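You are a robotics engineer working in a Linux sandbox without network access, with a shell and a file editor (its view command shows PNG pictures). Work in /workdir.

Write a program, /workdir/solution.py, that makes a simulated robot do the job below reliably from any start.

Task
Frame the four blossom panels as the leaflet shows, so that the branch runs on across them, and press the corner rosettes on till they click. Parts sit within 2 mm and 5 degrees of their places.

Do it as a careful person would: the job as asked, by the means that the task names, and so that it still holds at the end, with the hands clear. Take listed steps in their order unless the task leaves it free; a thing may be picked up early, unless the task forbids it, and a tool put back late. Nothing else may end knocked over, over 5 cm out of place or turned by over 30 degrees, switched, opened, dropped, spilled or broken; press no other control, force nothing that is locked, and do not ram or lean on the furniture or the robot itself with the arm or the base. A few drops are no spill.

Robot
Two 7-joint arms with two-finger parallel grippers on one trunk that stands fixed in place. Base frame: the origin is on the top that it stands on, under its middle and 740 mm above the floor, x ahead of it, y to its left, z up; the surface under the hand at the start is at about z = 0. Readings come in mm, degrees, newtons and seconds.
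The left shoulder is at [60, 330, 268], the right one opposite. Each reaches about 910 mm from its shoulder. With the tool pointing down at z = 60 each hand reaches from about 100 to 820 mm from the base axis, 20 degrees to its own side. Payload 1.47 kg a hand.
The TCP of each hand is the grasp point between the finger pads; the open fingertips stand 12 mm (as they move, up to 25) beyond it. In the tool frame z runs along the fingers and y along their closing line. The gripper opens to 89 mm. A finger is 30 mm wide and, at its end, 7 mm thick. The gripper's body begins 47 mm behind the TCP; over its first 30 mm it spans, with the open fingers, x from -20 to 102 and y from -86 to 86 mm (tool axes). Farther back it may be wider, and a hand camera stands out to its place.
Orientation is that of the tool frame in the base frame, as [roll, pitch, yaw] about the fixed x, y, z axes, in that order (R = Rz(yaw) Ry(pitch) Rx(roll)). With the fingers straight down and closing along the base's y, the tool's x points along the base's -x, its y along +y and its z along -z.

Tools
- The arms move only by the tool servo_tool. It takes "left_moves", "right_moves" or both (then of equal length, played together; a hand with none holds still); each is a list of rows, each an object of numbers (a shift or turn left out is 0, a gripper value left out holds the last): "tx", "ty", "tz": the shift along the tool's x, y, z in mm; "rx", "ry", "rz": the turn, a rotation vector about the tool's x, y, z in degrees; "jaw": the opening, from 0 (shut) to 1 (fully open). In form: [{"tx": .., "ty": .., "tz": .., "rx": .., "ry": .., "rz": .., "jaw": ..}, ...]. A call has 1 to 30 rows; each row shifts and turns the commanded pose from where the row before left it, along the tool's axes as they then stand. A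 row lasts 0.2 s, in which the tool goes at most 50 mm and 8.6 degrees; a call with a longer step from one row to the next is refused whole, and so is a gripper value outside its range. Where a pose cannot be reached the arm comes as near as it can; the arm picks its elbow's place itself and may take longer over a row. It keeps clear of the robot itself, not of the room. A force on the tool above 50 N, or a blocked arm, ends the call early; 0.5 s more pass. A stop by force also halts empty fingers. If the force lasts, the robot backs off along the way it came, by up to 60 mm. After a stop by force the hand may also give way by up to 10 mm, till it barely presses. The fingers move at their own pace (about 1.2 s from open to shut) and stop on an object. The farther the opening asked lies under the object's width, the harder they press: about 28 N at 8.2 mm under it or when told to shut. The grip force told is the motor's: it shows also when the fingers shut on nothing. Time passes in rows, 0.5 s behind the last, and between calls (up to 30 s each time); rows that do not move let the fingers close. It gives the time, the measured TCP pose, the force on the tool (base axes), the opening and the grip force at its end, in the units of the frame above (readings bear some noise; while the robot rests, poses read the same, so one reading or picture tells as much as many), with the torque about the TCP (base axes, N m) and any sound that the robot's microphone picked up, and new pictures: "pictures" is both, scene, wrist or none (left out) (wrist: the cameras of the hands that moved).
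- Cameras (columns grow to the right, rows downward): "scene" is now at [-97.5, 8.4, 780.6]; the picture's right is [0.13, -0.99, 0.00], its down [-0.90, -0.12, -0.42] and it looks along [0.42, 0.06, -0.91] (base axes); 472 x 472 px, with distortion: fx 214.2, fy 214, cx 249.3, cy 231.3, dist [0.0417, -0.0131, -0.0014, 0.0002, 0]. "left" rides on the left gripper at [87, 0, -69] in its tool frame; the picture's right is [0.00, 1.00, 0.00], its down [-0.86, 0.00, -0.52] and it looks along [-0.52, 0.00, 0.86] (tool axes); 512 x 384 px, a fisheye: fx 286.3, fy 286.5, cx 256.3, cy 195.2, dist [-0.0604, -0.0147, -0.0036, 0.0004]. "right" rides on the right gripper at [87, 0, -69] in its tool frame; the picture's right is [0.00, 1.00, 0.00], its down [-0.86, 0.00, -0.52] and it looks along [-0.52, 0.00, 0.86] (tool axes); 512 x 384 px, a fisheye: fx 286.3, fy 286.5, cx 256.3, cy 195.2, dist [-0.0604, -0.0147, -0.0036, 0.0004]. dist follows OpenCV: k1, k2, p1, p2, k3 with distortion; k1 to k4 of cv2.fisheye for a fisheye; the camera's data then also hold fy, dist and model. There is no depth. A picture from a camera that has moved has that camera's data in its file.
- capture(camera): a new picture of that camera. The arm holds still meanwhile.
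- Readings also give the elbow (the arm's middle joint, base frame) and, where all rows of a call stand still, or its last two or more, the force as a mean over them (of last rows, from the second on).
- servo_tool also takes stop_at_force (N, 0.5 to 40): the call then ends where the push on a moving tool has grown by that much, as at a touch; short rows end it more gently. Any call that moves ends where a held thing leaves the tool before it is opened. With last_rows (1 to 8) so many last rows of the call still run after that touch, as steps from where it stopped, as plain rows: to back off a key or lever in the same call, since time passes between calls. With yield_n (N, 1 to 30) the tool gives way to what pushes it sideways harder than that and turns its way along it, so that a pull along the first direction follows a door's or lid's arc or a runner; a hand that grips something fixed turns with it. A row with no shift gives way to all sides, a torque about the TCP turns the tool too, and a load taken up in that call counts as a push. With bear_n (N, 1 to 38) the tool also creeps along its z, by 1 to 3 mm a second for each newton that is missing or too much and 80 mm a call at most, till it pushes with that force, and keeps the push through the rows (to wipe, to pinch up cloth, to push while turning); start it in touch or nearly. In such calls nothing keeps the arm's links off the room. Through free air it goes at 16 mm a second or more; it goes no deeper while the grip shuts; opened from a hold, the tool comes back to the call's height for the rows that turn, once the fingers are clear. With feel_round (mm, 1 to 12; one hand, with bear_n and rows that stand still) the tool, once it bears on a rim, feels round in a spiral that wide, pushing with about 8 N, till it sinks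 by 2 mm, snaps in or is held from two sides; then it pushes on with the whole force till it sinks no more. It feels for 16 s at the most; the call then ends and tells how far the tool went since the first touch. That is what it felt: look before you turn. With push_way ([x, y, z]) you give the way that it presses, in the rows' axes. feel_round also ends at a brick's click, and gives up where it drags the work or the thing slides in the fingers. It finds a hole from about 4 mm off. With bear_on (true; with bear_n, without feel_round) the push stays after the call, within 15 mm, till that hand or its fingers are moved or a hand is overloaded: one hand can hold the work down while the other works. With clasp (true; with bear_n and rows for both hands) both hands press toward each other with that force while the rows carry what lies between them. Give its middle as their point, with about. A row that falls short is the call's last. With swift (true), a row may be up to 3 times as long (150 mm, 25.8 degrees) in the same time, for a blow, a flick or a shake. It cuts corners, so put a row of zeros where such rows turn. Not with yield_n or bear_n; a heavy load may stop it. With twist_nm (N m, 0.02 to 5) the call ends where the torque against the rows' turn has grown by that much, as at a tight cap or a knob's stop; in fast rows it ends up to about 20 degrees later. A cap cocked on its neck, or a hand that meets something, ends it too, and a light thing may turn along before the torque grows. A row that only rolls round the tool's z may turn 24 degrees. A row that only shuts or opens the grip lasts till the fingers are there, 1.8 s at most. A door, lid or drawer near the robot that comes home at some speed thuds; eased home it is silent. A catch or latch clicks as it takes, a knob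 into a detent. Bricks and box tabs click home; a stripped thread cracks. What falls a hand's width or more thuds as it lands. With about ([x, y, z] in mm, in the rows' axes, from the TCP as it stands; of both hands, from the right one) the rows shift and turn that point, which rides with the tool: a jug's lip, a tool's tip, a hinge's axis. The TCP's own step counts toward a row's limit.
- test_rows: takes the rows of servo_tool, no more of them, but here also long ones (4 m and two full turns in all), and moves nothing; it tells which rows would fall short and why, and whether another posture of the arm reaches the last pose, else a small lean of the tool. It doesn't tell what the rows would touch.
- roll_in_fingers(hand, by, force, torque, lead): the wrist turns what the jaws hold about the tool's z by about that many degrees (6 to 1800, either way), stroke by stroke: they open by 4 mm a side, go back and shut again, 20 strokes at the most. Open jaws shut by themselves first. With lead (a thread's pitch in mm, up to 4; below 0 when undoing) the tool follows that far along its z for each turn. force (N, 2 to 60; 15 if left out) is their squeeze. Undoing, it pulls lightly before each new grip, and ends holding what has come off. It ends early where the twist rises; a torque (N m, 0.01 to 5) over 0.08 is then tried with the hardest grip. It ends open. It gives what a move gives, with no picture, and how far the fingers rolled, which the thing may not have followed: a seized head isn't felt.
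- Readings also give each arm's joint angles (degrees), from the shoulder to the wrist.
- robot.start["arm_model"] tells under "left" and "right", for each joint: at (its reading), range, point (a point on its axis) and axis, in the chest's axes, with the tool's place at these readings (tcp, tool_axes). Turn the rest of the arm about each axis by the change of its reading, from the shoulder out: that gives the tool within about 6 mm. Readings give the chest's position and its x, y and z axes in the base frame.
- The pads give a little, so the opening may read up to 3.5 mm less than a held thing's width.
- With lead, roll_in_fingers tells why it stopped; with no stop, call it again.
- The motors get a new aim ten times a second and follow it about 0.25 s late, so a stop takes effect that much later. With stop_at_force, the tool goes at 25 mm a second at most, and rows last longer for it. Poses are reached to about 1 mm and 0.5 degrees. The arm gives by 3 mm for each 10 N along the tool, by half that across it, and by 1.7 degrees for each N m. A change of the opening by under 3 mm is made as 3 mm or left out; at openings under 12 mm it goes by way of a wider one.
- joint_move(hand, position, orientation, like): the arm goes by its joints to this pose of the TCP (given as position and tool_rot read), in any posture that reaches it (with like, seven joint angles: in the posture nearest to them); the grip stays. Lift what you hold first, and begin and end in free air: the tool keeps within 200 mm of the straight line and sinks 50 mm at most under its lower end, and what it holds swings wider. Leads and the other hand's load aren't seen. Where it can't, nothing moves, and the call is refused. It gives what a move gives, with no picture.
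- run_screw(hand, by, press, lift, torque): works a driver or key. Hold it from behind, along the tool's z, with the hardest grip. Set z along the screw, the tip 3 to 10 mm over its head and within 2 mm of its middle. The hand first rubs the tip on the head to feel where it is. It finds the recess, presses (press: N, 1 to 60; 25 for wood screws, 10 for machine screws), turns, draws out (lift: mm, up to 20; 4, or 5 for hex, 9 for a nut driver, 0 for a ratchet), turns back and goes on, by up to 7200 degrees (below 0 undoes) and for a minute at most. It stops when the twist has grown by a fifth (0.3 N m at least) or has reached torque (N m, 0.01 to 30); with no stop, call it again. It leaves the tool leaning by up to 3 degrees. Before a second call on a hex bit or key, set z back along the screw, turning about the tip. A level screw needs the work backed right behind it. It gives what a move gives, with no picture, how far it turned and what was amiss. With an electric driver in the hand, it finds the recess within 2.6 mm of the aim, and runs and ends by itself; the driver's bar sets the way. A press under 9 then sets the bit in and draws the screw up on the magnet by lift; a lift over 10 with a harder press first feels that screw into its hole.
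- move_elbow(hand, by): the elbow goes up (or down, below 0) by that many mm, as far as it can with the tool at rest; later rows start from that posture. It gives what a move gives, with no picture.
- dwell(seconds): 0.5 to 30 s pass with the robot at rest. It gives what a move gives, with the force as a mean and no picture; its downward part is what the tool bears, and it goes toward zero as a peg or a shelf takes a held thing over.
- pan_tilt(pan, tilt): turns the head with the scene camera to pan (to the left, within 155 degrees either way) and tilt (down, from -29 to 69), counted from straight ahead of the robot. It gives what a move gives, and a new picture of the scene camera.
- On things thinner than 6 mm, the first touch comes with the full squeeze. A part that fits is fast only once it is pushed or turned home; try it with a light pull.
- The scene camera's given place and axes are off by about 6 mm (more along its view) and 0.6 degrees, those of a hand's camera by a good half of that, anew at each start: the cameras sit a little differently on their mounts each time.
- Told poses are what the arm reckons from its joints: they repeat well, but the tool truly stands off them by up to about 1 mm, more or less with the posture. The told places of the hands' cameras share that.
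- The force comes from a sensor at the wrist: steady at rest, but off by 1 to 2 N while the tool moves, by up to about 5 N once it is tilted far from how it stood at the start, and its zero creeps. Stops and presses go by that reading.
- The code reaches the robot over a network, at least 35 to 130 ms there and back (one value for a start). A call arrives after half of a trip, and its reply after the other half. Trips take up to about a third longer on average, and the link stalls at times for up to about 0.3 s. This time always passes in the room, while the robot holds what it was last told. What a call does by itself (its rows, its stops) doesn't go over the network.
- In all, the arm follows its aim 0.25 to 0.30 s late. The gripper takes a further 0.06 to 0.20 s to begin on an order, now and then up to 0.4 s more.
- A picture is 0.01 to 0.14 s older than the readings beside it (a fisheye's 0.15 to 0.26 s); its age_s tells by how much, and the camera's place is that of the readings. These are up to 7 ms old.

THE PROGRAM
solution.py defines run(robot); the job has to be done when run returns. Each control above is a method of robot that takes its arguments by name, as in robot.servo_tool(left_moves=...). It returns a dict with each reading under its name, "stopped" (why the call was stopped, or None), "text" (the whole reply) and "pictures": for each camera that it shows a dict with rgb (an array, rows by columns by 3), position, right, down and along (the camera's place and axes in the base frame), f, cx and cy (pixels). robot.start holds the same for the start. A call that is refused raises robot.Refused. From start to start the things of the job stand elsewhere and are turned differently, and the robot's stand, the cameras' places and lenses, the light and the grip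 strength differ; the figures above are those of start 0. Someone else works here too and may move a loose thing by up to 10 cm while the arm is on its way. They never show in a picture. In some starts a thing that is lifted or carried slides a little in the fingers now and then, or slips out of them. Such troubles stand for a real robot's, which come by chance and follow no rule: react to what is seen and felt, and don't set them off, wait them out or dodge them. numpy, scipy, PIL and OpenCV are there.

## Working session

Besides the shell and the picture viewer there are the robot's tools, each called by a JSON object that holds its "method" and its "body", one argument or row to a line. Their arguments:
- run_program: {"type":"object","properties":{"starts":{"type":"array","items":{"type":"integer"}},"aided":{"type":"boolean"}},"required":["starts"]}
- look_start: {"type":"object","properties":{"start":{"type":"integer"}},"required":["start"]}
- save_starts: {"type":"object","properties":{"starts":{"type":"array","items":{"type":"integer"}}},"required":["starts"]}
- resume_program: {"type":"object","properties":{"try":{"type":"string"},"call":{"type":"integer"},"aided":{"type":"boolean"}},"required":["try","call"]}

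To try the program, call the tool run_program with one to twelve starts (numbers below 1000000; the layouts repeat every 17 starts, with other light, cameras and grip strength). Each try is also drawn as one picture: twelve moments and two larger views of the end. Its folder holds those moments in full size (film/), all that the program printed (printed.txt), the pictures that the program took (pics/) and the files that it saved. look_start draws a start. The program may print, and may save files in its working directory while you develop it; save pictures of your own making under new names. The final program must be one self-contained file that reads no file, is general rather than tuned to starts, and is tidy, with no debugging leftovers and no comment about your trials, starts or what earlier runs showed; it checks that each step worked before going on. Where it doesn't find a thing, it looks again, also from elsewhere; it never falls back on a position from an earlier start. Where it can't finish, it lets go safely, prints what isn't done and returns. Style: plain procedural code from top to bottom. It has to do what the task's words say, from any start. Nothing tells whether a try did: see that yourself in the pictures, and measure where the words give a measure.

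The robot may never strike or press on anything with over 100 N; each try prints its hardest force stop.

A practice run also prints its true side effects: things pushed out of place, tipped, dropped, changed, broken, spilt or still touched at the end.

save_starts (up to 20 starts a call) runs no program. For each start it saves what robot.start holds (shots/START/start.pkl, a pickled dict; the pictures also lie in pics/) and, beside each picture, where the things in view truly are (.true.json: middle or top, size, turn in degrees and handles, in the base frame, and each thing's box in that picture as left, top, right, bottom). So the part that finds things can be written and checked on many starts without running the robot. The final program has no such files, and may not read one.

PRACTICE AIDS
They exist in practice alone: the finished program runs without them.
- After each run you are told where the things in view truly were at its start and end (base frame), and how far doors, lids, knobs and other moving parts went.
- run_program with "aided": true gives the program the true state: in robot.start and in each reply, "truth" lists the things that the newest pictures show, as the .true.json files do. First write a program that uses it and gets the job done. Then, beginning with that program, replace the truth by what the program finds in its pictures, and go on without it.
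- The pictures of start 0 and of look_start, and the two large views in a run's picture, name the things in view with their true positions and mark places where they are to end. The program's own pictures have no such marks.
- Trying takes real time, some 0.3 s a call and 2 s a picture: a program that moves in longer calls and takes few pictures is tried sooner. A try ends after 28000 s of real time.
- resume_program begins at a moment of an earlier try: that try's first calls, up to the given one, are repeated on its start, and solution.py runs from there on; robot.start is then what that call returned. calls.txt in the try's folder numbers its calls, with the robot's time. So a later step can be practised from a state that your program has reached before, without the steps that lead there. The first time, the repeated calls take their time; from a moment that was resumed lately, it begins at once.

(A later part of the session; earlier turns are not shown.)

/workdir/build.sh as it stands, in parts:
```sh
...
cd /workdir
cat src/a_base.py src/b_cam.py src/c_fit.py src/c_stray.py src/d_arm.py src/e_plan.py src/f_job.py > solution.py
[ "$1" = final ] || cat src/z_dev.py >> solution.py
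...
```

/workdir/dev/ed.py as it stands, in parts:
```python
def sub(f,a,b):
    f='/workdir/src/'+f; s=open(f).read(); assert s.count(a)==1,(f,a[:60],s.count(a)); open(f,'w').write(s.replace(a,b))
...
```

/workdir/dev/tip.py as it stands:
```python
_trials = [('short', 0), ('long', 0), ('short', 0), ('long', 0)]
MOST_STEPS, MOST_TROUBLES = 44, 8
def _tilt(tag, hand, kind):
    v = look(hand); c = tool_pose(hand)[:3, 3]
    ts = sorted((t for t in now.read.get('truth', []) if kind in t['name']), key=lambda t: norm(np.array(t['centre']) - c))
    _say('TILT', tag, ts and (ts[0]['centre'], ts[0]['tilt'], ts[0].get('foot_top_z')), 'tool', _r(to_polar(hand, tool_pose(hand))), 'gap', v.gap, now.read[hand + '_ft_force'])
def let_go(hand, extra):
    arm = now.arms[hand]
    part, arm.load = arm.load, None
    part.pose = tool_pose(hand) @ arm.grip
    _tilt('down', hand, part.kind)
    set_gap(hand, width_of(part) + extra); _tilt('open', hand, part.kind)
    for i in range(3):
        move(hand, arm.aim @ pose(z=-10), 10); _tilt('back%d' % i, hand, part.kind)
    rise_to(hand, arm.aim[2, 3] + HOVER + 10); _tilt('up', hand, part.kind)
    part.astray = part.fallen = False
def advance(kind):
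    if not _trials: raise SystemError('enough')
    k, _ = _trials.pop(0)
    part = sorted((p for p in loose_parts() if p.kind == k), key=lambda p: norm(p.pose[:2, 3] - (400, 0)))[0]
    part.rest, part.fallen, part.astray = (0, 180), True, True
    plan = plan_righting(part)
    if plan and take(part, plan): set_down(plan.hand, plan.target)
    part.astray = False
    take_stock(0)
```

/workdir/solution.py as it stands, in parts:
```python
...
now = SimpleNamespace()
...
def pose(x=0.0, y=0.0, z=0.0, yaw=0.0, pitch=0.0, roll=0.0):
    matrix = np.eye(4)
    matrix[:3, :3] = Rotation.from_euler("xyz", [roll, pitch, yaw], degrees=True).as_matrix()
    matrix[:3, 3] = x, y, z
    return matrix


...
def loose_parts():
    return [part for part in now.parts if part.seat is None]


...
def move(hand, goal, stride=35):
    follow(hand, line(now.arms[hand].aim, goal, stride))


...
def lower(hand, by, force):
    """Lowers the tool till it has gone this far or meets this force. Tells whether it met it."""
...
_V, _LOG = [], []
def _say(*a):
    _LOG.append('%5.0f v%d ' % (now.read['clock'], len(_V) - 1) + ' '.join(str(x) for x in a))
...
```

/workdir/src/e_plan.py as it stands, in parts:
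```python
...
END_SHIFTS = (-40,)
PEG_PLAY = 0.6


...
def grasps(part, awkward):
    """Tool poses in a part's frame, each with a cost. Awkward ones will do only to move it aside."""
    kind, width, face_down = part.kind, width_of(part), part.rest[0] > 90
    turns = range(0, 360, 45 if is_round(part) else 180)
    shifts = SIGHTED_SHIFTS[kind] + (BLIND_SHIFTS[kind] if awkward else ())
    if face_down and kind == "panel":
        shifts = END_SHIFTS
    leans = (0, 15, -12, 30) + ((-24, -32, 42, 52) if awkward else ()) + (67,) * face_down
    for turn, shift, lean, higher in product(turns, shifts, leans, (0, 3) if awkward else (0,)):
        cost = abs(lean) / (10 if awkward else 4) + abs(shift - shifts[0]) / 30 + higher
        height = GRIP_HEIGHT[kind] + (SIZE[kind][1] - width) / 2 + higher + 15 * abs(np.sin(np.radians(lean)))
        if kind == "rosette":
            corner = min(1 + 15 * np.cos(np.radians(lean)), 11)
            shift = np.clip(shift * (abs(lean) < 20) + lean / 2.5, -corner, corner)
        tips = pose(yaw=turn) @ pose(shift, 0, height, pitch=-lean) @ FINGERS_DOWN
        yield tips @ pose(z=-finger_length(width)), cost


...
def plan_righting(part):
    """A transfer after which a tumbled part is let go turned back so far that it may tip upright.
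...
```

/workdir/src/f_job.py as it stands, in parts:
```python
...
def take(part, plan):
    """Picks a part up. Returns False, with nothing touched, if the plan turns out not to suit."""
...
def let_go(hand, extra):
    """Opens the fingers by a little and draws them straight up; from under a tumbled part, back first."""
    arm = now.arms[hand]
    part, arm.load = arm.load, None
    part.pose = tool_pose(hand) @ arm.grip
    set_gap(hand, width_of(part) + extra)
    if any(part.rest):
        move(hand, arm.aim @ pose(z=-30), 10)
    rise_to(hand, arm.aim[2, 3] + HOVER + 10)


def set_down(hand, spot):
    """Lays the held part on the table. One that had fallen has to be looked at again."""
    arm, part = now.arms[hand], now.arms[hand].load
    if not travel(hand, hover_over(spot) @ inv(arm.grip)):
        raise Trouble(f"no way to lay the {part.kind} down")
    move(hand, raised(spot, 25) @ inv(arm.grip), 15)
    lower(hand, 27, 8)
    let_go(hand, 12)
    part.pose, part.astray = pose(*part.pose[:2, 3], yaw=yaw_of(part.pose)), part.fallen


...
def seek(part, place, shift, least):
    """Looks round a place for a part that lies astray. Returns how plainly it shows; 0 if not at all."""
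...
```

```bash
cd /workdir && grep -E "TILT|lower|TROUBLE" runs/058_start8/log.txt | cut -c1-220
```

```text
  138 v15   lower 40.0 False [366.7, 317.4, 35.5] F [-0.3, -0.7, 0.0] 
  151 v15   lower 27.0 False [523.8, 500.8, 31.1] F [-3.0, -0.9, 6.1] 
  152 v16 TILT down ([501.0, 490.0, 17.0], 57, [2.0, 33.0]) tool [494.3, 20.2, 31.1, -50.9, -0.1, -57.1] gap 24.0 [-3.1, -0.7, 6.1]
  154 v17 TILT open ([495.0, 480.0, 10.0], 0, [0.0, 20.0]) tool [494.3, 20.1, 32.2, -50.8, -0.1, -57.0] gap 35.6 [-2.3, -1.4, 4.1]
  156 v18 TILT back0 ([495.0, 480.0, 10.0], 0, [0.0, 20.0]) tool [500.2, 20.8, 34.0, -51.5, -0.1, -57.0] gap 36.0 [-1.5, -0.3, 3.2]
  158 v19 TILT back1 ([495.0, 480.0, 10.0], 0, [0.0, 20.0]) tool [507.0, 21.4, 39.4, -52.1, -0.1, -57.1] gap 36.0 [-1.3, -0.5, 0.3]
  160 v20 TILT back2 ([495.0, 480.0, 10.0], 0, [0.0, 20.0]) tool [513.4, 21.9, 44.7, -52.6, -0.1, -57.1] gap 36.0 [-1.2, -0.6, 0.8]
  161 v21 TILT up ([495.0, 480.0, 10.0], 0, [0.0, 20.0]) tool [513.4, 22.0, 109.9, -52.7, -0.1, -57.1] gap 36.0 [-1.1, 0.0, 0.5]
  253 v31   lower 40.0 False [342.8, 205.4, 36.2] F [-0.3, -0.3, -0.3] 
  273 v31   lower 27.0 True [85.7, -543.9, 30.6] F [-0.2, -1.1, 0.1] 
  274 v32 TILT down ([143.0, -522.0, 16.0], 57, [0.0, 32.0]) tool [215.5, -83.1, 30.6, -97.5, -0.2, -57.0] gap 24.0 [-0.1, -1.1, 0.0]
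  276 v33 TILT open ([143.0, -512.0, 10.0], 0, [0.0, 20.0]) tool [213.8, -83.1, 31.9, -97.5, -0.1, -57.0] gap 35.6 [0.0, 1.4, 4.1]
  278 v34 TILT back0 ([143.0, -512.0, 10.0], 0, [0.0, 20.0]) tool [223.7, -83.4, 35.8, -97.2, -0.2, -57.0] gap 36.0 [-0.5, -1.0, 0.2]
  280 v35 TILT back1 ([143.0, -512.0, 10.0], 0, [0.0, 20.0]) tool [231.5, -83.6, 41.7, -97.0, -0.2, -57.0] gap 36.0 [-0.5, -0.8, -0.3]
  282 v36 TILT back2 ([143.0, -512.0, 10.0], 0, [0.0, 20.0]) tool [240.2, -83.9, 47.0, -96.7, -0.2, -57.0] gap 36.0 [-0.5, -0.6, -0.3]
  284 v37 TILT up ([143.0, -512.0, 10.0], 0, [0.0, 20.0]) tool [240.4, -83.9, 112.0, -96.7, -0.2, -57.0] gap 36.0 [-0.5, -0.9, -0.3]
  373 v47   lower 40.0 False [334.7, 445.1, 36.3] F [-0.2, -0.8, 0.2] 
  386 v47   lower 27.0 True [278.0, 469.4, 30.9] F [-1.0, -0.6, 1.6] 
  386 v48 TILT down ([255.0, 457.0, 17.0], 57, [1.0, 32.0]) tool [258.7, 32.6, 30.9, -63.2, -0.1, -57.0] gap 24.0 [-1.0, -0.4, 1.2]
  388 v49 TILT open ([249.0, 447.0, 10.0], 0, [0.0, 20.0]) tool [257.7, 32.5, 32.0, -63.1, -0.1, -56.9] gap 35.6 [-2.2, -2.6, 6.0]
  390 v50 TILT back0 ([249.0, 447.0, 10.0], 0, [0.0, 20.0]) tool [266.5, 33.3, 35.9, -64.0, -0.1, -57.0] gap 36.0 [-1.1, -0.7, 1.2]
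  392 v51 TILT back1 ([249.0, 447.0, 10.0], 0, [0.0, 20.0]) tool [273.6, 34.1, 41.8, -64.7, -0.1, -57.0] gap 36.0 [-1.1, -0.8, 0.9]
  394 v52 TILT back2 ([249.0, 447.0, 10.0], 0, [0.0, 20.0]) tool [281.5, 34.8, 47.1, -65.5, -0.1, -57.0] gap 36.0 [-1.1, -0.4, 1.0]
  396 v53 TILT up ([249.0, 447.0, 10.0], 0, [0.0, 20.0]) tool [280.9, 34.8, 111.9, -65.4, -0.1, -57.0] gap 36.0 [-0.7, -0.5, 0.9]
  490 v63   lower 40.0 False [367.1, 258.3, 36.0] F [0.3, -0.4, 0.0] 
  502 v63   lower 27.0 True [346.4, 233.2, 31.1] F [-0.2, -0.5, 1.6] 
  503 v64 TILT down ([289.0, 212.0, 17.0], 57, [1.0, 32.0]) tool [302.3, -18.7, 31.1, 18.2, -0.0, -56.9] gap 24.0 [-0.1, -0.7, 1.8]
  505 v65 TILT open ([289.0, 201.0, 10.0], 0, [0.0, 20.0]) tool [302.6, -18.9, 32.0, 18.3, -0.0, -56.9] gap 36.0 [-0.5, -2.6, 5.0]
  506 v66 TILT back0 ([289.0, 201.0, 10.0], 0, [0.0, 20.0]) tool [299.5, -17.3, 36.4, 16.8, -0.0, -56.9] gap 36.0 [-0.2, -0.8, 1.3]
  508 v67 TILT back1 ([289.0, 201.0, 10.0], 0, [0.0, 20.0]) tool [297.4, -15.7, 41.3, 15.2, -0.0, -56.9] gap 36.0 [-0.4, -0.5, 1.7]
  510 v68 TILT back2 ([289.0, 201.0, 10.0], 0, [0.0, 20.0]) tool [295.7, -14.2, 46.9, 13.7, -0.0, -56.9] gap 36.0 [-0.7, -0.5, 1.3]
  512 v69 TILT up ([289.0, 201.0, 10.0], 0, [0.0, 20.0]) tool [295.1, -14.1, 112.5, 13.6, -0.0, -56.9] gap 36.0 [-0.6, -0.4, 1.5]
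```

```bash
cd /workdir && export PYTHONPATH=dev:$PYTHONPATH OMP_NUM_THREADS=1 && python3 - <<'EOF'
from ed import *
sub('e_plan.py','''    for turn, shift, lean, higher in product(turns, shifts, leans, (0, 3) if awkward else (0,)):
        cost = abs(lean) / (10 if awkward else 4) + abs(shift - shifts[0]) / 30 + higher
''','''    raises = HIGH_GRIPS.get(part.rest, (0, 3)) if awkward else (0,)
    for turn, shift, lean, higher in product(turns, shifts, leans, raises):
        cost = abs(lean) / (10 if awkward else 4) + abs(shift - shifts[0]) / 30 + higher - raises[0]
''')
sub('e_plan.py','''PEG_PLAY = 0.6
''','''# A moulding on its face is gripped high so that, tipped, it meets the table before the lower finger does.
# A rosette on its edge may stand in a groove, and then has to be gripped high.
HIGH_GRIPS = {(0, 180): (4.5,), (90, 0): (0, 3, 7, 11)}
PEG_PLAY = 0.6
''')
sub('f_job.py','''    lower(hand, 27, 8)
    let_go(hand, 12)''','''    lower(hand, 27 + 2 * any(part.rest), 8)
    let_go(hand, 12)''')
EOF
python3 - <<'EOF'
s=open('/workdir/dev/tip.py').read()
s=s.replace("[('short', 0), ('long', 0), ('short', 0), ('long', 0)]","[('short', 0), ('long', 0), ('short', 0), ('long', 0)]")
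a=s.index('def advance')
s=s[:a]+'''
def _truth(part):
    ts = sorted((t for v in _V[::-1][:6] for t in v['read'].get('truth', []) if part.kind in t['name']), key=lambda t: norm(np.array(t['centre']) - part.pose[:3, 3]))
    return ts[0]
def advance(kind):
    for k in ('short', 'long', 'short'):
        part = sorted((p for p in loose_parts() if p.kind == k and not hasattr(p, 'x')), key=lambda p: norm(p.pose[:2, 3] - (400, 0)))[0]
        part.x = 1
        part.rest = (0, 180)
        for i in range(7):
            part.fallen, part.astray = True, True
            plan = plan_righting(part)
            if not (plan and take(part, plan)): _say('no plan'); break
            set_down(plan.hand, plan.target); part.astray = True
            now.daring = 0
            seek(part, part.pose, 0, 0.015); t = _truth(part)
            _say('TRUE', t['centre'], t['tilt'], 'found', part.rest)
            if abs(part.rest[1]) == 90 and i < 1: part.pose = part.pose @ pose(yaw=180)
            if part.rest == (0, 0):
                if i >= 3: break
                part.rest = (0, 180)
        part.astray = False
    raise SystemError('enough')
'''
s=s.replace("for i in range(3):\n        move(hand, arm.aim @ pose(z=-10), 10); _tilt('back%d' % i, hand, part.kind)","move(hand, arm.aim @ pose(z=-30), 10)")
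open('/workdir/dev/tip.py','w').write(s)
EOF
./build.sh && cat dev/tip.py >> solution.py
```

```text
(no output)
```

{"method": "run_program", "body": {
  "starts": [8,3],
  "aided": true
}}

```text
start 8: the program ran to its end; ended at 436 s after 258 calls; force stops 0; side effects: none; picture: runs/059_start8/film.png
truly, at the start (base frame, mm): frame back board middle [338.0, -43.0, 20.0], turned -88.0 degrees; white blossom panel middle [513.0, -287.0, 9.0], turned 85.0 degrees; pink blossom panel middle [109.0, -14.0, 9.0], turned 158.0 degrees; red blossom panel middle [499.0, -426.0, 9.0], turned -105.0 degrees; blue blossom panel middle [301.0, -265.0, 9.0], turned 102.0 degrees; long gilt moulding middle [286.0, 207.0, 10.0], turned -1.0 degrees; short gilt moulding middle [352.0, 317.0, 10.0], turned 1.0 degrees; long gilt moulding middle [310.0, 260.0, 10.0], turned 179.0 degrees; short gilt moulding middle [325.0, 455.0, 10.0], turned 136.0 degrees; corner rosette middle [392.0, -383.0, 8.0], turned -94.0 degrees; corner rosette middle [189.0, -214.0, 8.0], turned 127.0 degrees; corner rosette middle [485.0, -172.0, 8.0], turned 25.0 degrees; corner rosette middle [233.0, -416.0, 8.0], turned 162.0 degrees; leaflet middle [621.0, 118.0, 133.0], turned -90.0 degrees
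truly, at the end (base frame, mm): 
Trouble: stopped in row 7 (left hand): the held thing left the tool; the commanded pose is now the measured one
Traceback (most recent call last):
  File "solution.py", line 1957, in run
    try: _run(robot)
         ~~~~^^^^^^^
  File "solution.py", line 1885, in run
    advance(unfinished()[0])
    ~~~~~~~^^^^^^^^^^^^^^^^^
  File "solution.py", line 1992, in advance
    seek(part, part.pose, 0, 0.015); t = _truth(part)
                                         ~~~~~~^^^^^^
  File "solution.py", line 1980, in _truth
    return ts[0]
           ~~^^^
IndexError: list index out of range

  436 v46 END cpu 72 {'panel': 0, 'long': 0, 'short': 0, 'rosette': 0}

start 3: the program ran to its end; ended at 962 s after 503 calls; force stops 0; side effects: none; picture: runs/059_start3/film.png
truly, at the start (base frame, mm): frame back board middle [331.0, -13.0, 20.0], turned -14.0 degrees; white blossom panel middle [477.0, -487.0, 9.0], turned -111.0 degrees; pink blossom panel middle [250.0, -224.0, 9.0], turned -62.0 degrees; red blossom panel middle [425.0, -218.0, 9.0], turned 87.0 degrees; blue blossom panel middle [526.0, -329.0, 9.0], turned 129.0 degrees; long gilt moulding middle [341.0, 179.0, 10.0], turned -3.0 degrees; short gilt moulding middle [385.0, 464.0, 10.0], turned -17.0 degrees; long gilt moulding middle [297.0, 254.0, 10.0], turned 8.0 degrees; short gilt moulding middle [394.0, 349.0, 10.0], turned 8.0 degrees; corner rosette middle [282.0, -312.0, 8.0], turned -149.0 degrees; corner rosette middle [408.0, -291.0, 8.0], turned 89.0 degrees; corner rosette middle [600.0, -229.0, 8.0], turned -73.0 degrees; corner rosette middle [349.0, -346.0, 8.0], turned -58.0 degrees; leaflet middle [663.0, 58.0, 133.0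], turned -90.0 degrees
truly, at the end (base frame, mm): 
Traceback (most recent call last):
  File "solution.py", line 1957, in run
    try: _run(robot)
         ~~~~^^^^^^^
  File "solution.py", line 1885, in run
    advance(unfinished()[0])
    ~~~~~~~^^^^^^^^^^^^^^^^^
  File "solution.py", line 1992, in advance
    seek(part, part.pose, 0, 0.015); t = _truth(part)
                                         ~~~~~~^^^^^^
  File "solution.py", line 1980, in _truth
    return ts[0]
           ~~^^^
IndexError: list index out of range

  962 v74 END cpu 158 {'panel': 0, 'long': 0, 'short': 0, 'rosette': 0}
```

```bash
cd /workdir && for s in 8 3; do grep -E "TILT|TRUE|TROUBLE|no plan|LOCATE" runs/059_start$s/log.txt | cut -c1-130 | sed -E 's/ tool .*//; s/\(\[[^]]*\], //' | awk '{printf "%s | ", substr($0,11)} /TRUE/{print ""}'; echo; done
```

```text
TROUBLE stopped in row 7 (left hand): the held thing left the tool; the commanded pose is now the measured one | TILT down 174, [0.0, 40.0]) | TILT open 174, [0.0, 40.0]) | TILT up 174, [0.0, 40.0]) | TILT down 123, [0.0, 31.0]) | TILT open 123, [0.0, 31.0]) | TILT up 90, [0.0, 24.0]) | LOCATE short 0.62 (0, 90) [509.0, 498.5, 0.6] [-0.5, 0.0, -31.1] 6 | TRUE [508.0, 498.0, 12.0] 90 found (0, 90) | 
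TILT down 141, [0.0, 31.0]) | TILT open 149, [0.0, 29.0]) | TILT up [] | LOCATE short 0.72 (0, 180) [506.6, 497.9, 0.9] [-0.3, 0.1, -30.1] 6 | 
TILT down 57, [0.0, 31.0]) | TILT open 90, [0.0, 24.0]) | TILT up 90, [0.0, 24.0]) | LOCATE short 0.54 (0, 90) [649.5, 443.1, 0.6] [-0.6, 0.0, -91.3] 6 | TRUE [649.0, 443.0, 12.0] 90 found (0, 90) | 
TILT down 141, [0.0, 31.0]) | TILT open 150, [0.0, 29.0]) | TILT up 180, [0.0, 20.0]) | LOCATE short 0.63 (0, 180) [608.4, 448.9, 1.1] [0.6, 0.3, 60.9] 6 | TRUE [609.0, 449.0, 10.0] 180 found (0, 180) | 
no plan | TILT down 57, [0.0, 31.0]) | TILT open 57, [0.0, 31.0]) | TILT up 90, [0.0, 24.0]) | LOCATE long 0.82 (0, 90) [197.2, -547.6, 1.2] [-2.3, 0.0, 0.2] 3 | TRUE [198.0, -547.0, 12.0] 90 found (0, 90) | 
TILT down 142, [0.0, 30.0]) | TILT open 151, [0.0, 29.0]) | TILT up 180, [0.0, 20.0]) | LOCATE long 0.9 (0, 180) [199.4, -546.4, 0.9] [-0.3, -0.0, -0.5] 3 | TRUE [198.0, -546.0, 10.0] 180 found (0, 180) | 
TILT down 123, [0.0, 31.0]) | TILT open 121, [0.0, 31.0]) | TILT up 90, [0.0, 24.0]) | LOCATE long 0.77 (0, -90) [197.6, -547.3, 0.9] [0.5, -0.0, 0.1] 3 | TRUE [198.0, -547.0, 12.0] 90 found (0, -90) | 
TILT down 40, [0.0, 30.0]) | TILT open 30, [0.0, 29.0]) | TILT up 0, [0.0, 20.0]) | LOCATE long 1.11 (0, 0) [198.9, -544.3, 0.8] [-0.3, -0.1, 179.5] 3 | TRUE [197.0, -544.0, 10.0] 0 found (0, 0) | 
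TILT down 57, [0.0, 31.0]) | TILT open 57, [0.0, 31.0]) | TILT up 90, [0.0, 24.0]) | LOCATE short 0.7 (0, 90) [371.3, 487.5, 0.7] [-0.6, -0.1, -179.9] 6 | TRUE [371.0, 488.0, 12.0] 90 found (0, 90) | 
TILT down 141, [0.0, 31.0]) | TILT open 150, [0.0, 29.0]) | TILT up [] | LOCATE short 0.75 (0, 180) [337.6, 489.2, 1.3] [-0.5, -0.4, -179.4] 5 | 
```

```bash
cd /workdir; wc -l src/*.py solution.py; cat build.sh; cat src/f_job.py
```

```text
   149 src/a_base.py
    95 src/b_cam.py
   358 src/c_fit.py
   154 src/c_stray.py
   365 src/d_arm.py
   313 src/e_plan.py
   464 src/f_job.py
    35 src/t_survey.py
    63 src/z_dev.py
  1999 solution.py
  3995 total
#!/bin/sh
cd /workdir
cat src/a_base.py src/b_cam.py src/c_fit.py src/c_stray.py src/d_arm.py src/e_plan.py src/f_job.py > solution.py
[ "$1" = final ] || cat src/z_dev.py >> solution.py
[ "$1" = drop ] && cat dev/drop.py >> solution.py
[ "$1" = tumble ] && cat dev/tumble.py >> solution.py
python3 -c "import ast;ast.parse(open('solution.py').read())"


# ---------------------------------------------------------------- handling the parts

# How far a held part may have slid, in the tool's axes at the fingertips.
IN_FINGERS = np.array([6, 0.6, 3, 0.4, 5, 0.4])
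# How far a part may be from its seat once it is let go.
NEAR_SEAT = {"panel": np.array([2, 2, 2, 2, 1, 1]), "long": np.array([2, 2, 1, 0.3, 1, 1])}
NEAR_SEAT["short"] = NEAR_SEAT["long"]
# How high above its seat a part first meets the pocket's rim or the pegs' tips.
ENTRY = {"panel": 3, "long": 28, "short": 18, "rosette": 8}
# Tries beside the measured place: along the tool's x and across it. The far ones land on the rim.
SEARCH = [(0, 0), (0, 3), (0, 0), (1, 0), (-1, 0), (0, 1), (0, -1), (0, -3), (0, 0), (2.2, 0), (-2.2, 0), (0, 0)]


def underside(part, frame):
    """The corners of a part's underside, if it were at this pose."""
    length, width = SIZE[part.kind]
    return carried(frame, [(x * length / 2, y * width / 2, 0) for x in (-1, 1) for y in (-1, 1)])


def holds(hand):
    load = now.arms[hand].load
    return load is not None and abs(finger_gap(hand) - width_of(load)) < (9 if load.fallen else 4)


def see_held(hand):
    """Measures how the part sits in the fingers, looking farther afield if it has slid. Returns the view."""
    arm, view = now.arms[hand], look(hand)
    part = arm.load
    if not holds(hand):
        raise Trouble(f"the {part.kind} has slipped out of the fingers")
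    tips = view.tool @ pose(z=finger_length(view.gap) - 4)
    spread = IN_FINGERS * ([0.5, 1, 0.4, 1, 0.3, 1] if part.kind == "rosette" else 1)
    best, found = 0.5, None
    part.pose = view.tool @ arm.grip
    if visible_edges(view, part)[0].sum() < 16:
        return view
    for reach in (4, 12, 30):
        part.pose = view.tool @ arm.grip
        quality = fit(part, [view], spread, reach, tips)
        if quality > best:
            best, found = quality + 0.03, part.pose
        if best > 0.93:
            break
    if found is None:
        raise Trouble(f"the {part.kind} does not sit in the fingers as it should")
    part.pose, arm.grip = found, inv(view.tool) @ found
    return view


def see_board(view, reach):
    level = pose(*now.board.pose[:2, 3], yaw=yaw_of(now.board.pose))
    put_board(level)
    if fit(now.board, [view], BOARD_NEARBY, reach) < 0.4:
        put_board(level)
        raise Trouble("the board is not where it was")


def lies_as_planned(hand, part):
    """Measures a part on the table from close by. Tells whether it lies much as was thought."""
    planned, name, view = part.pose, part.name, look(hand)
    if fit_loose(part, [view], 10) < 0.5:
        now.arms[hand].tried.append(raised(view.tool, -HOVER))
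        raise Trouble(f"the {part.kind} is not where it was")
    if part.kind == "panel":
        name_panel(part, [view])
    change = step_between(planned, part.pose)
    return part.name == name and norm(change[:2]) < 5 and abs(change[5]) < 6


def take(part, plan):
    """Picks a part up. Returns False, with nothing touched, if the plan turns out not to suit."""
    hand, arm = plan.hand, now.arms[plan.hand]
    set_gap(hand, plan.gap)
    over_part = raised(part.pose, HOVER) @ plan.grasp
    arrived = roam(hand, over_part)
    if arrived:
        move(hand, over_part)
        if not part.astray and not lies_as_planned(hand, part):
            return False
    arm.tried += [part.pose @ plan.grasp, plan.target @ plan.grasp]
    now.daring += 2
    if not arrived or rehearse(hand, part, plan.grasp, plan.gap, plan.target):
        return False
    move(hand, raised(part.pose, HOVER - 15) @ plan.grasp)
    if lower(hand, HOVER - 15, 6) and tool_pose(hand)[2, 3] > (part.pose @ plan.grasp)[2, 3] + 3.5:
        raise Trouble(f"the fingers met something above the {part.kind}")
    set_gap(hand, 0)
    slid = step_between(part.pose @ plan.grasp, tool_pose(hand))
    arm.load, arm.grip = part, inv(plan.grasp @ from_step(slid * [1, 0, 1, 0, 1, 0]))
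    part.astray = True
    part.misses = 0 if holds(hand) else part.misses + 1
    if part.misses:
        raise Trouble(f"the fingers missed the {part.kind}")
    follow(hand, way_up(part, arm.aim))
    try:
        if not part.fallen:
            see_held(hand)
    except Trouble:
        if holds(hand):
            lower(hand, HOVER, 8)
            let_go(hand, 12)
        raise
    return True


def let_go(hand, extra):
    """Opens the fingers by a little and draws them straight up; from under a tumbled part, back first."""
    arm = now.arms[hand]
    part, arm.load = arm.load, None
    part.pose = tool_pose(hand) @ arm.grip
    set_gap(hand, width_of(part) + extra)
    if any(part.rest):
        move(hand, arm.aim @ pose(z=-30), 10)
    rise_to(hand, arm.aim[2, 3] + HOVER + 10)


def set_down(hand, spot):
    """Lays the held part on the table. One that had fallen has to be looked at again."""
    arm, part = now.arms[hand], now.arms[hand].load
    if not travel(hand, hover_over(spot) @ inv(arm.grip)):
        raise Trouble(f"no way to lay the {part.kind} down")
    move(hand, raised(spot, 25) @ inv(arm.grip), 15)
    lower(hand, 27 + 2 * any(part.rest), 8)
    let_go(hand, 12)
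    part.pose, part.astray = pose(*part.pose[:2, 3], yaw=yaw_of(part.pose)), part.fallen


def line_up(hand, goal):
    """Brings the held part to a pose as exactly as the joints allow."""
    arm = now.arms[hand]
    tool = goal @ inv(arm.grip)
    move(hand, tool, 10)
    for _ in range(4):
        miss = underside(arm.load, tool_pose(hand) @ arm.grip) - underside(arm.load, goal)
        if abs(miss[:, :2]).max() < 0.55:
            break
        move(hand, arm.aim @ from_step(0.6 * step_between(tool_pose(hand), tool)))


def off_seat(part, seat):
    """How far a part's corners are from their places: the most sideways, and the most upward."""
    miss = underside(part, inv(now.board.pose @ seat) @ part.pose) - underside(part, np.eye(4))
    return abs(miss[:, :2]).max(), miss[:, 2].max()


def slide_onto_pegs(hand, seat):
    """Lowers a moulding onto its pegs till the fingers are just above the panels.

    It is drawn outward and rocked in, one end after the other, so that the corner laps do not catch."""
    arm = now.arms[hand]
    if lower(hand, ENTRY[arm.load.kind] + 3 - 12.5, 8):
        return
    outward = 1.8 * np.sign(seat[:2, 1] @ seat[:2, 3])
    depth = lowest_fingertip(arm.aim, finger_gap(hand)) - 28
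    tilt = np.degrees(depth / (SIZE[arm.load.kind][0] - 48))
    path = [arm.aim]
    for along, share, pitch in ((-2, 0, 0), (-2, 0.5, tilt), (2, 0.5, tilt), (2, 1, 0), (0, 1, 0)):
        goal = arm.aim @ arm.grip @ pose(along, outward, -share * depth, pitch=pitch)
        path += line(path[-1], goal @ inv(arm.grip), 1.5)
    feel(hand, path[1:], 15)


def insert(hand, seat):
    """Brings the held part over its seat and lets it in, trying again where it catches.

    A pocket is so shallow that, in doubt, a panel counts as in only if it lies lower than it did on the rim."""
    arm, part = now.arms[hand], now.arms[hand].load
    if not travel(hand, hover_over(now.board.pose @ seat) @ inv(arm.grip)):
        raise Trouble(f"no way to the {part.kind}'s seat")
    for _ in range(3):
        grip = arm.grip
        see_board(see_held(hand), 12)
        if norm(step_between(grip, arm.grip)[3:]) < 2 or part.kind == "rosette":
            break
        move(hand, hover_over(now.board.pose @ seat) @ inv(arm.grip), 12)
    above = raised(seat, ENTRY[part.kind] + 3)
    move(hand, now.board.pose @ raised(above, 2) @ inv(arm.grip), 12)
    low_enough = {"panel": 1.1, "long": 15, "short": 9, "rosette": 5.5}[part.kind]
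    seated_height = (now.board.pose @ seat @ inv(arm.grip))[2, 3]
    for along, across in SEARCH:
        see_board(see_held(hand), 6)
        aside = unit(arm.aim[:3, :2].T * [1, 1, 0]).T @ (along, across)
        line_up(hand, pose(*aside) @ now.board.pose @ above)
        if part.kind in ("long", "short"):
            slide_onto_pegs(hand, seat)
        else:
            lower(hand, ENTRY[part.kind] + 3 + (2.5 if part.kind == "panel" else -1), 7)
        see_board(see_held(hand), 10)
        sideways, upward = off_seat(part, seat)
        if part.kind == "panel":
            upward = max(upward - 2.2, tool_pose(hand)[2, 3] - seated_height)
        if sideways < (2.2 if part.kind == "panel" else 5) and upward < low_enough:
            let_go(hand, 7)
            return
        if part.kind == "panel":
            low_enough = np.clip(upward - 2.2, low_enough, 3.2)
        rise_to(hand, (now.board.pose @ raised(above, 2) @ inv(arm.grip))[2, 3])
    raise Trouble(f"the {part.kind} will not go in")


def poise(options):
    """Brings shut fingers over the easiest of these (cost, hand, path) in reach. Returns the hand and the path."""
    for _, hand, path in sorted(options, key=lambda option: option[0]):
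        park(OTHER[hand])
        set_gap(hand, 0)
        if roam(hand, path[0] @ pose(z=-25)) and in_reach(hand, [path]):
            move(hand, raised(path[0], 12))
            return hand, path
    raise Trouble("no way to get the fingertips there")


def drag(part):
    """Draws a part that no hand can take into the open, with shut fingers that bear lightly on its top."""
    hand, path = poise(plan_drags(part))
    arm = now.arms[hand]
    arm.tried.append(path[0])
    lower(hand, 18, 4)
    servo(hand, [{}] * 3 + rows_for(path[0], path[1:]), bear_n=8, push_way=(-path[0][2, :3]).tolist())
    arm.aim = tool_pose(hand)
    rise_to(hand, path[0][2, 3] + 40)


def lies_in_seat(part, seat, views):
    """Tells whether these pictures show a part lying in its seat."""
    before = part.pose
    part.seat, part.pose = seat, now.board.pose @ seat
    quality = fit(part, views, NEAR_SEAT[part.kind], 8)
    sideways, upward = off_seat(part, seat)
    part.seat, part.pose = None, before
    return quality > 0.4 and (sideways < 2 and upward < 3.2 if part.kind == "panel" else sideways < 4.5 and upward < 6)


def press_on(seat):
    """Presses a rosette till it clicks, in another way each time; one that is home already shows by its height."""
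    options = plan_presses(carried(now.board.pose, (*seat[:2, 3], ROSETTE_TOP)))
    for force in (33, 40, 40):
        hand, (tool,) = poise(options)
        lower(hand, 43, force)
        proud, heard = tool_pose(hand)[2, 3] - tool[2, 3], now.read.get("heard") or ""
        rise_to(hand, tool[2, 3] + 40)
        if abs(proud) > 3.5:
            raise Trouble("the rosette is not on its peg")
        if "snap" in heard:
            return
        options = [(cost + 5 * (other == hand and abs(path[0][2, 2] - tool[2, 2]) < 0.01), other, path)
                   for cost, other, path in options]
    if proud > 1.5:
        raise Trouble("the rosette will not click")


def finish(part, seat, views):
    """Makes sure that a part which has been let go is home in this seat."""
    if part.kind == "rosette":
        press_on(seat)
    elif not lies_in_seat(part, seat, views):
        raise Trouble(f"the {part.kind} does not lie in its seat")
    part.seat, part.pose, part.astray = seat, now.board.pose @ seat, False


def fit_part(part, hand, seat):
    """Puts the held part into its seat and makes sure of it."""
    insert(hand, seat)
    part.pose, view = now.board.pose @ seat, look(hand)
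    see_board(view, 10)
    finish(part, seat, [view])


def advance(kind):
    """Brings one part of this kind to its seat or to a handier spot. A part that lies astray goes first.

    Where there is no way with the usual margin round the hand, it dares a few mm less; then it drags the part."""
    for hand in HANDS:
        straighten(hand)
    loose = [part for part in loose_parts() if part.kind == kind and free_seats(part)]
    loose.sort(key=lambda part: min(norm(part.pose[:2, 3] - arm.aim[:2, 3]) for arm in now.arms.values()))
    for daring, part in product((0, 7), strays() or loose):
        now.daring = daring
        plan = plan_for(part)
        if plan is None:
            continue
        if take(part, plan):
            if plan.seat is None:
                set_down(plan.hand, plan.target)
            else:
                fit_part(part, plan.hand, plan.seat)
        return
    if strays() or not loose:
        raise Trouble(f"no {kind} found that a hand can take")
    drag(loose[0])
    take_stock(0)


def put_aside(hand):
    """Lays the held part on the handiest free spot or, with no way to one, on what is under it."""
    arm = now.arms[hand]
    rise_to(hand, (hover_over(arm.aim @ arm.grip) @ inv(arm.grip))[2, 3] + 50)
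    spots = free_spots(arm.load)[0]
    tools = spots @ inv(arm.grip)
    order = np.argsort(strain(hand, tools) + norm(tools[:, :3] - arm.aim[:3], axis=(1, 2)) / 200)
    for spot in spots[order[:40]]:
        if travel(hand, hover_over(spot) @ inv(arm.grip)):
            set_down(hand, spot)
            return
    with suppress(Trouble):
        lower(hand, (arm.aim @ arm.grip)[2, 3] + 2, 5)
    let_go(hand, 8)


def free_hands():
    """Lays down what is held, notes where something has slipped out, and lifts the hands clear."""
    for hand, arm in now.arms.items():
        if holds(hand):
            put_aside(hand)
        elif arm.load is not None:
            let_go(hand, 12)
        rise_to(hand, 100)


# ---------------------------------------------------------------- the job

MOST_STEPS, MOST_TROUBLES = 100, 14


def survey(shift):
    """Pictures of the whole table from above, taken all round each arm's foot."""
    views = []
    for hand in sorted(HANDS, key=lambda hand: now.arms[hand].parked):
        park(OTHER[hand])
        set_gap(hand, 89)
        out = OUTWARD[hand]
        for bearing in (-70, -35, 0, 35, 70):
            for radius in (400 + 3 * shift, 270):
                if roam(hand, from_polar(hand, [radius, out * (bearing + shift), SURVEY_HEIGHT, -out * 90, -28, 0])):
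                    views.append(look(hand))
                    break
    if not views:
        raise Trouble("no way to look at the table")
    return views


def close_views(place, shift):
    """Close pictures of a place with each camera, the wrist turned three ways."""
    views = []
    for hand in sorted(HANDS, key=lambda hand: now.arms[hand].parked):
        radius, bearing = to_polar(hand, place)[:2]
        park(OTHER[hand])
        set_gap(hand, 89)
        for turn in (-110, 0, 110):
            for nearer, height in ((0, 140), (60, 200), (120, 260)):
                reach = np.clip(radius - nearer, 290, 620)
                if roam(hand, from_polar(hand, [reach, bearing, height, turn + 2 * shift, 0, 0])):
                    views.append(look(hand))
                    break
    return views


def seek(part, place, shift, least):
    """Looks round a place for a part that lies astray. Returns how plainly it shows; 0 if not at all."""
    views = close_views(place, shift)
    if not views:
        return 0
    put_board(pose(*now.board.pose[:2, 3], yaw=yaw_of(now.board.pose)))
    fit(now.board, views, BOARD_NEARBY, 12)
    evidence = locate(part, place, views, 55 + 3 * abs(shift), least)
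    seats = [seat for seat in free_seats(part) if norm((now.board.pose @ seat - part.pose)[:3, 3]) < 8]
    if evidence and seats and not any(part.rest):
        with suppress(Trouble):
            finish(part, seats[0], views_of(part, views, 3))
    return evidence


def find_stray(part, shift):
    """Looks for a part near where it left the fingers or else farther off. Returns how plainly it shows."""
    evidence = seek(part, part.pose, shift, 0.015)
    if part.astray and evidence < 0.25:
        place = stray_gold(part, survey(shift))
        if place is not None:
            evidence = max(evidence, seek(part, place, shift, max(evidence, 0.015)))
    return evidence


def lies_flat(part):
    return not any(part.rest) and underside(part, part.pose)[:, 2].max() < 7


def is_listed(part):
    """Whether a part that went astray is among those that were found afresh."""
    found = [other for other in now.parts if other.kind == part.kind]
    return len(found) == COUNT[part.kind] or any(norm((other.pose - part.pose)[:3, 3]) < 12 for other in found)


def set_up(robot):
    now.robot, now.read = robot, robot.start
    now.leaflet, now.board, now.parts, now.calibrated, now.daring = None, None, [], False, 0
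    now.arms = {hand: set_up_arm(hand) for hand in HANDS}


def find_room():
    """Finds the table and with it the walls, turning the head if need be. Tells whether it did."""
    for pan in (None, 20, -20):
        if pan is not None:
            now.read = now.robot.pan_tilt(pan=pan, tilt=60)
        now.table, now.table_size = find_table(now.read["pictures"]["scene"])
        if min(now.table_size) > 2 * SIZE["board"][0]:
            now.tall = room_solids()
            return True
    return False


def take_stock(attempt):
    """Frees the hands and finds the board and the parts afresh, each time from somewhat other places.

    A part that went astray is sought first, unless the fingers keep missing it where it seems to be."""
    shift = (0, 12, -12)[attempt % 3]
    free_hands()
    now.daring, lost = 0, next(iter(strays()), None)
    evidence = find_stray(lost, shift) if lost and lost.misses < 2 else 0
    if evidence > 0.15 and not lies_flat(lost):
        return
    views = survey(shift)
    find_board(views)
    if not now.calibrated:
        calibrate(views + close_views(now.board.pose, shift))
        now.calibrated = True
    find_parts(views)
    if lost and not is_listed(lost):
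        lost.misses = 0
        now.parts.append(lost)
        if not evidence:
            raise Trouble(f"the {lost.kind} that fell is not to be seen")


def unfinished():
    """The kinds of part that are not all in place, in the leaflet's order."""
    return [kind for kind, count in COUNT.items() if len(seated(kind)) < count]


def run(robot):
    set_up(robot)
    if not find_room():
        print("Not done: the table is not to be seen, so nothing was touched.")
        return
    troubles, known = 0, False
    for _ in range(MOST_STEPS):
        if not unfinished() or troubles > MOST_TROUBLES:
            break
        try:
            if known:
                advance(unfinished()[0])
                known = not strays()
            else:
                take_stock(troubles)
                known = True
        except (Trouble, robot.Refused) as trouble:
            print("Trouble:", trouble)
            troubles, known = troubles + 1, False
    with suppress(Trouble, robot.Refused):
        free_hands()
        for hand in HANDS:
            park(hand)
    for kind in unfinished():
        print(f"Not done: {COUNT[kind] - len(seated(kind))} of {COUNT[kind]} {kind} parts are not in place.")
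```

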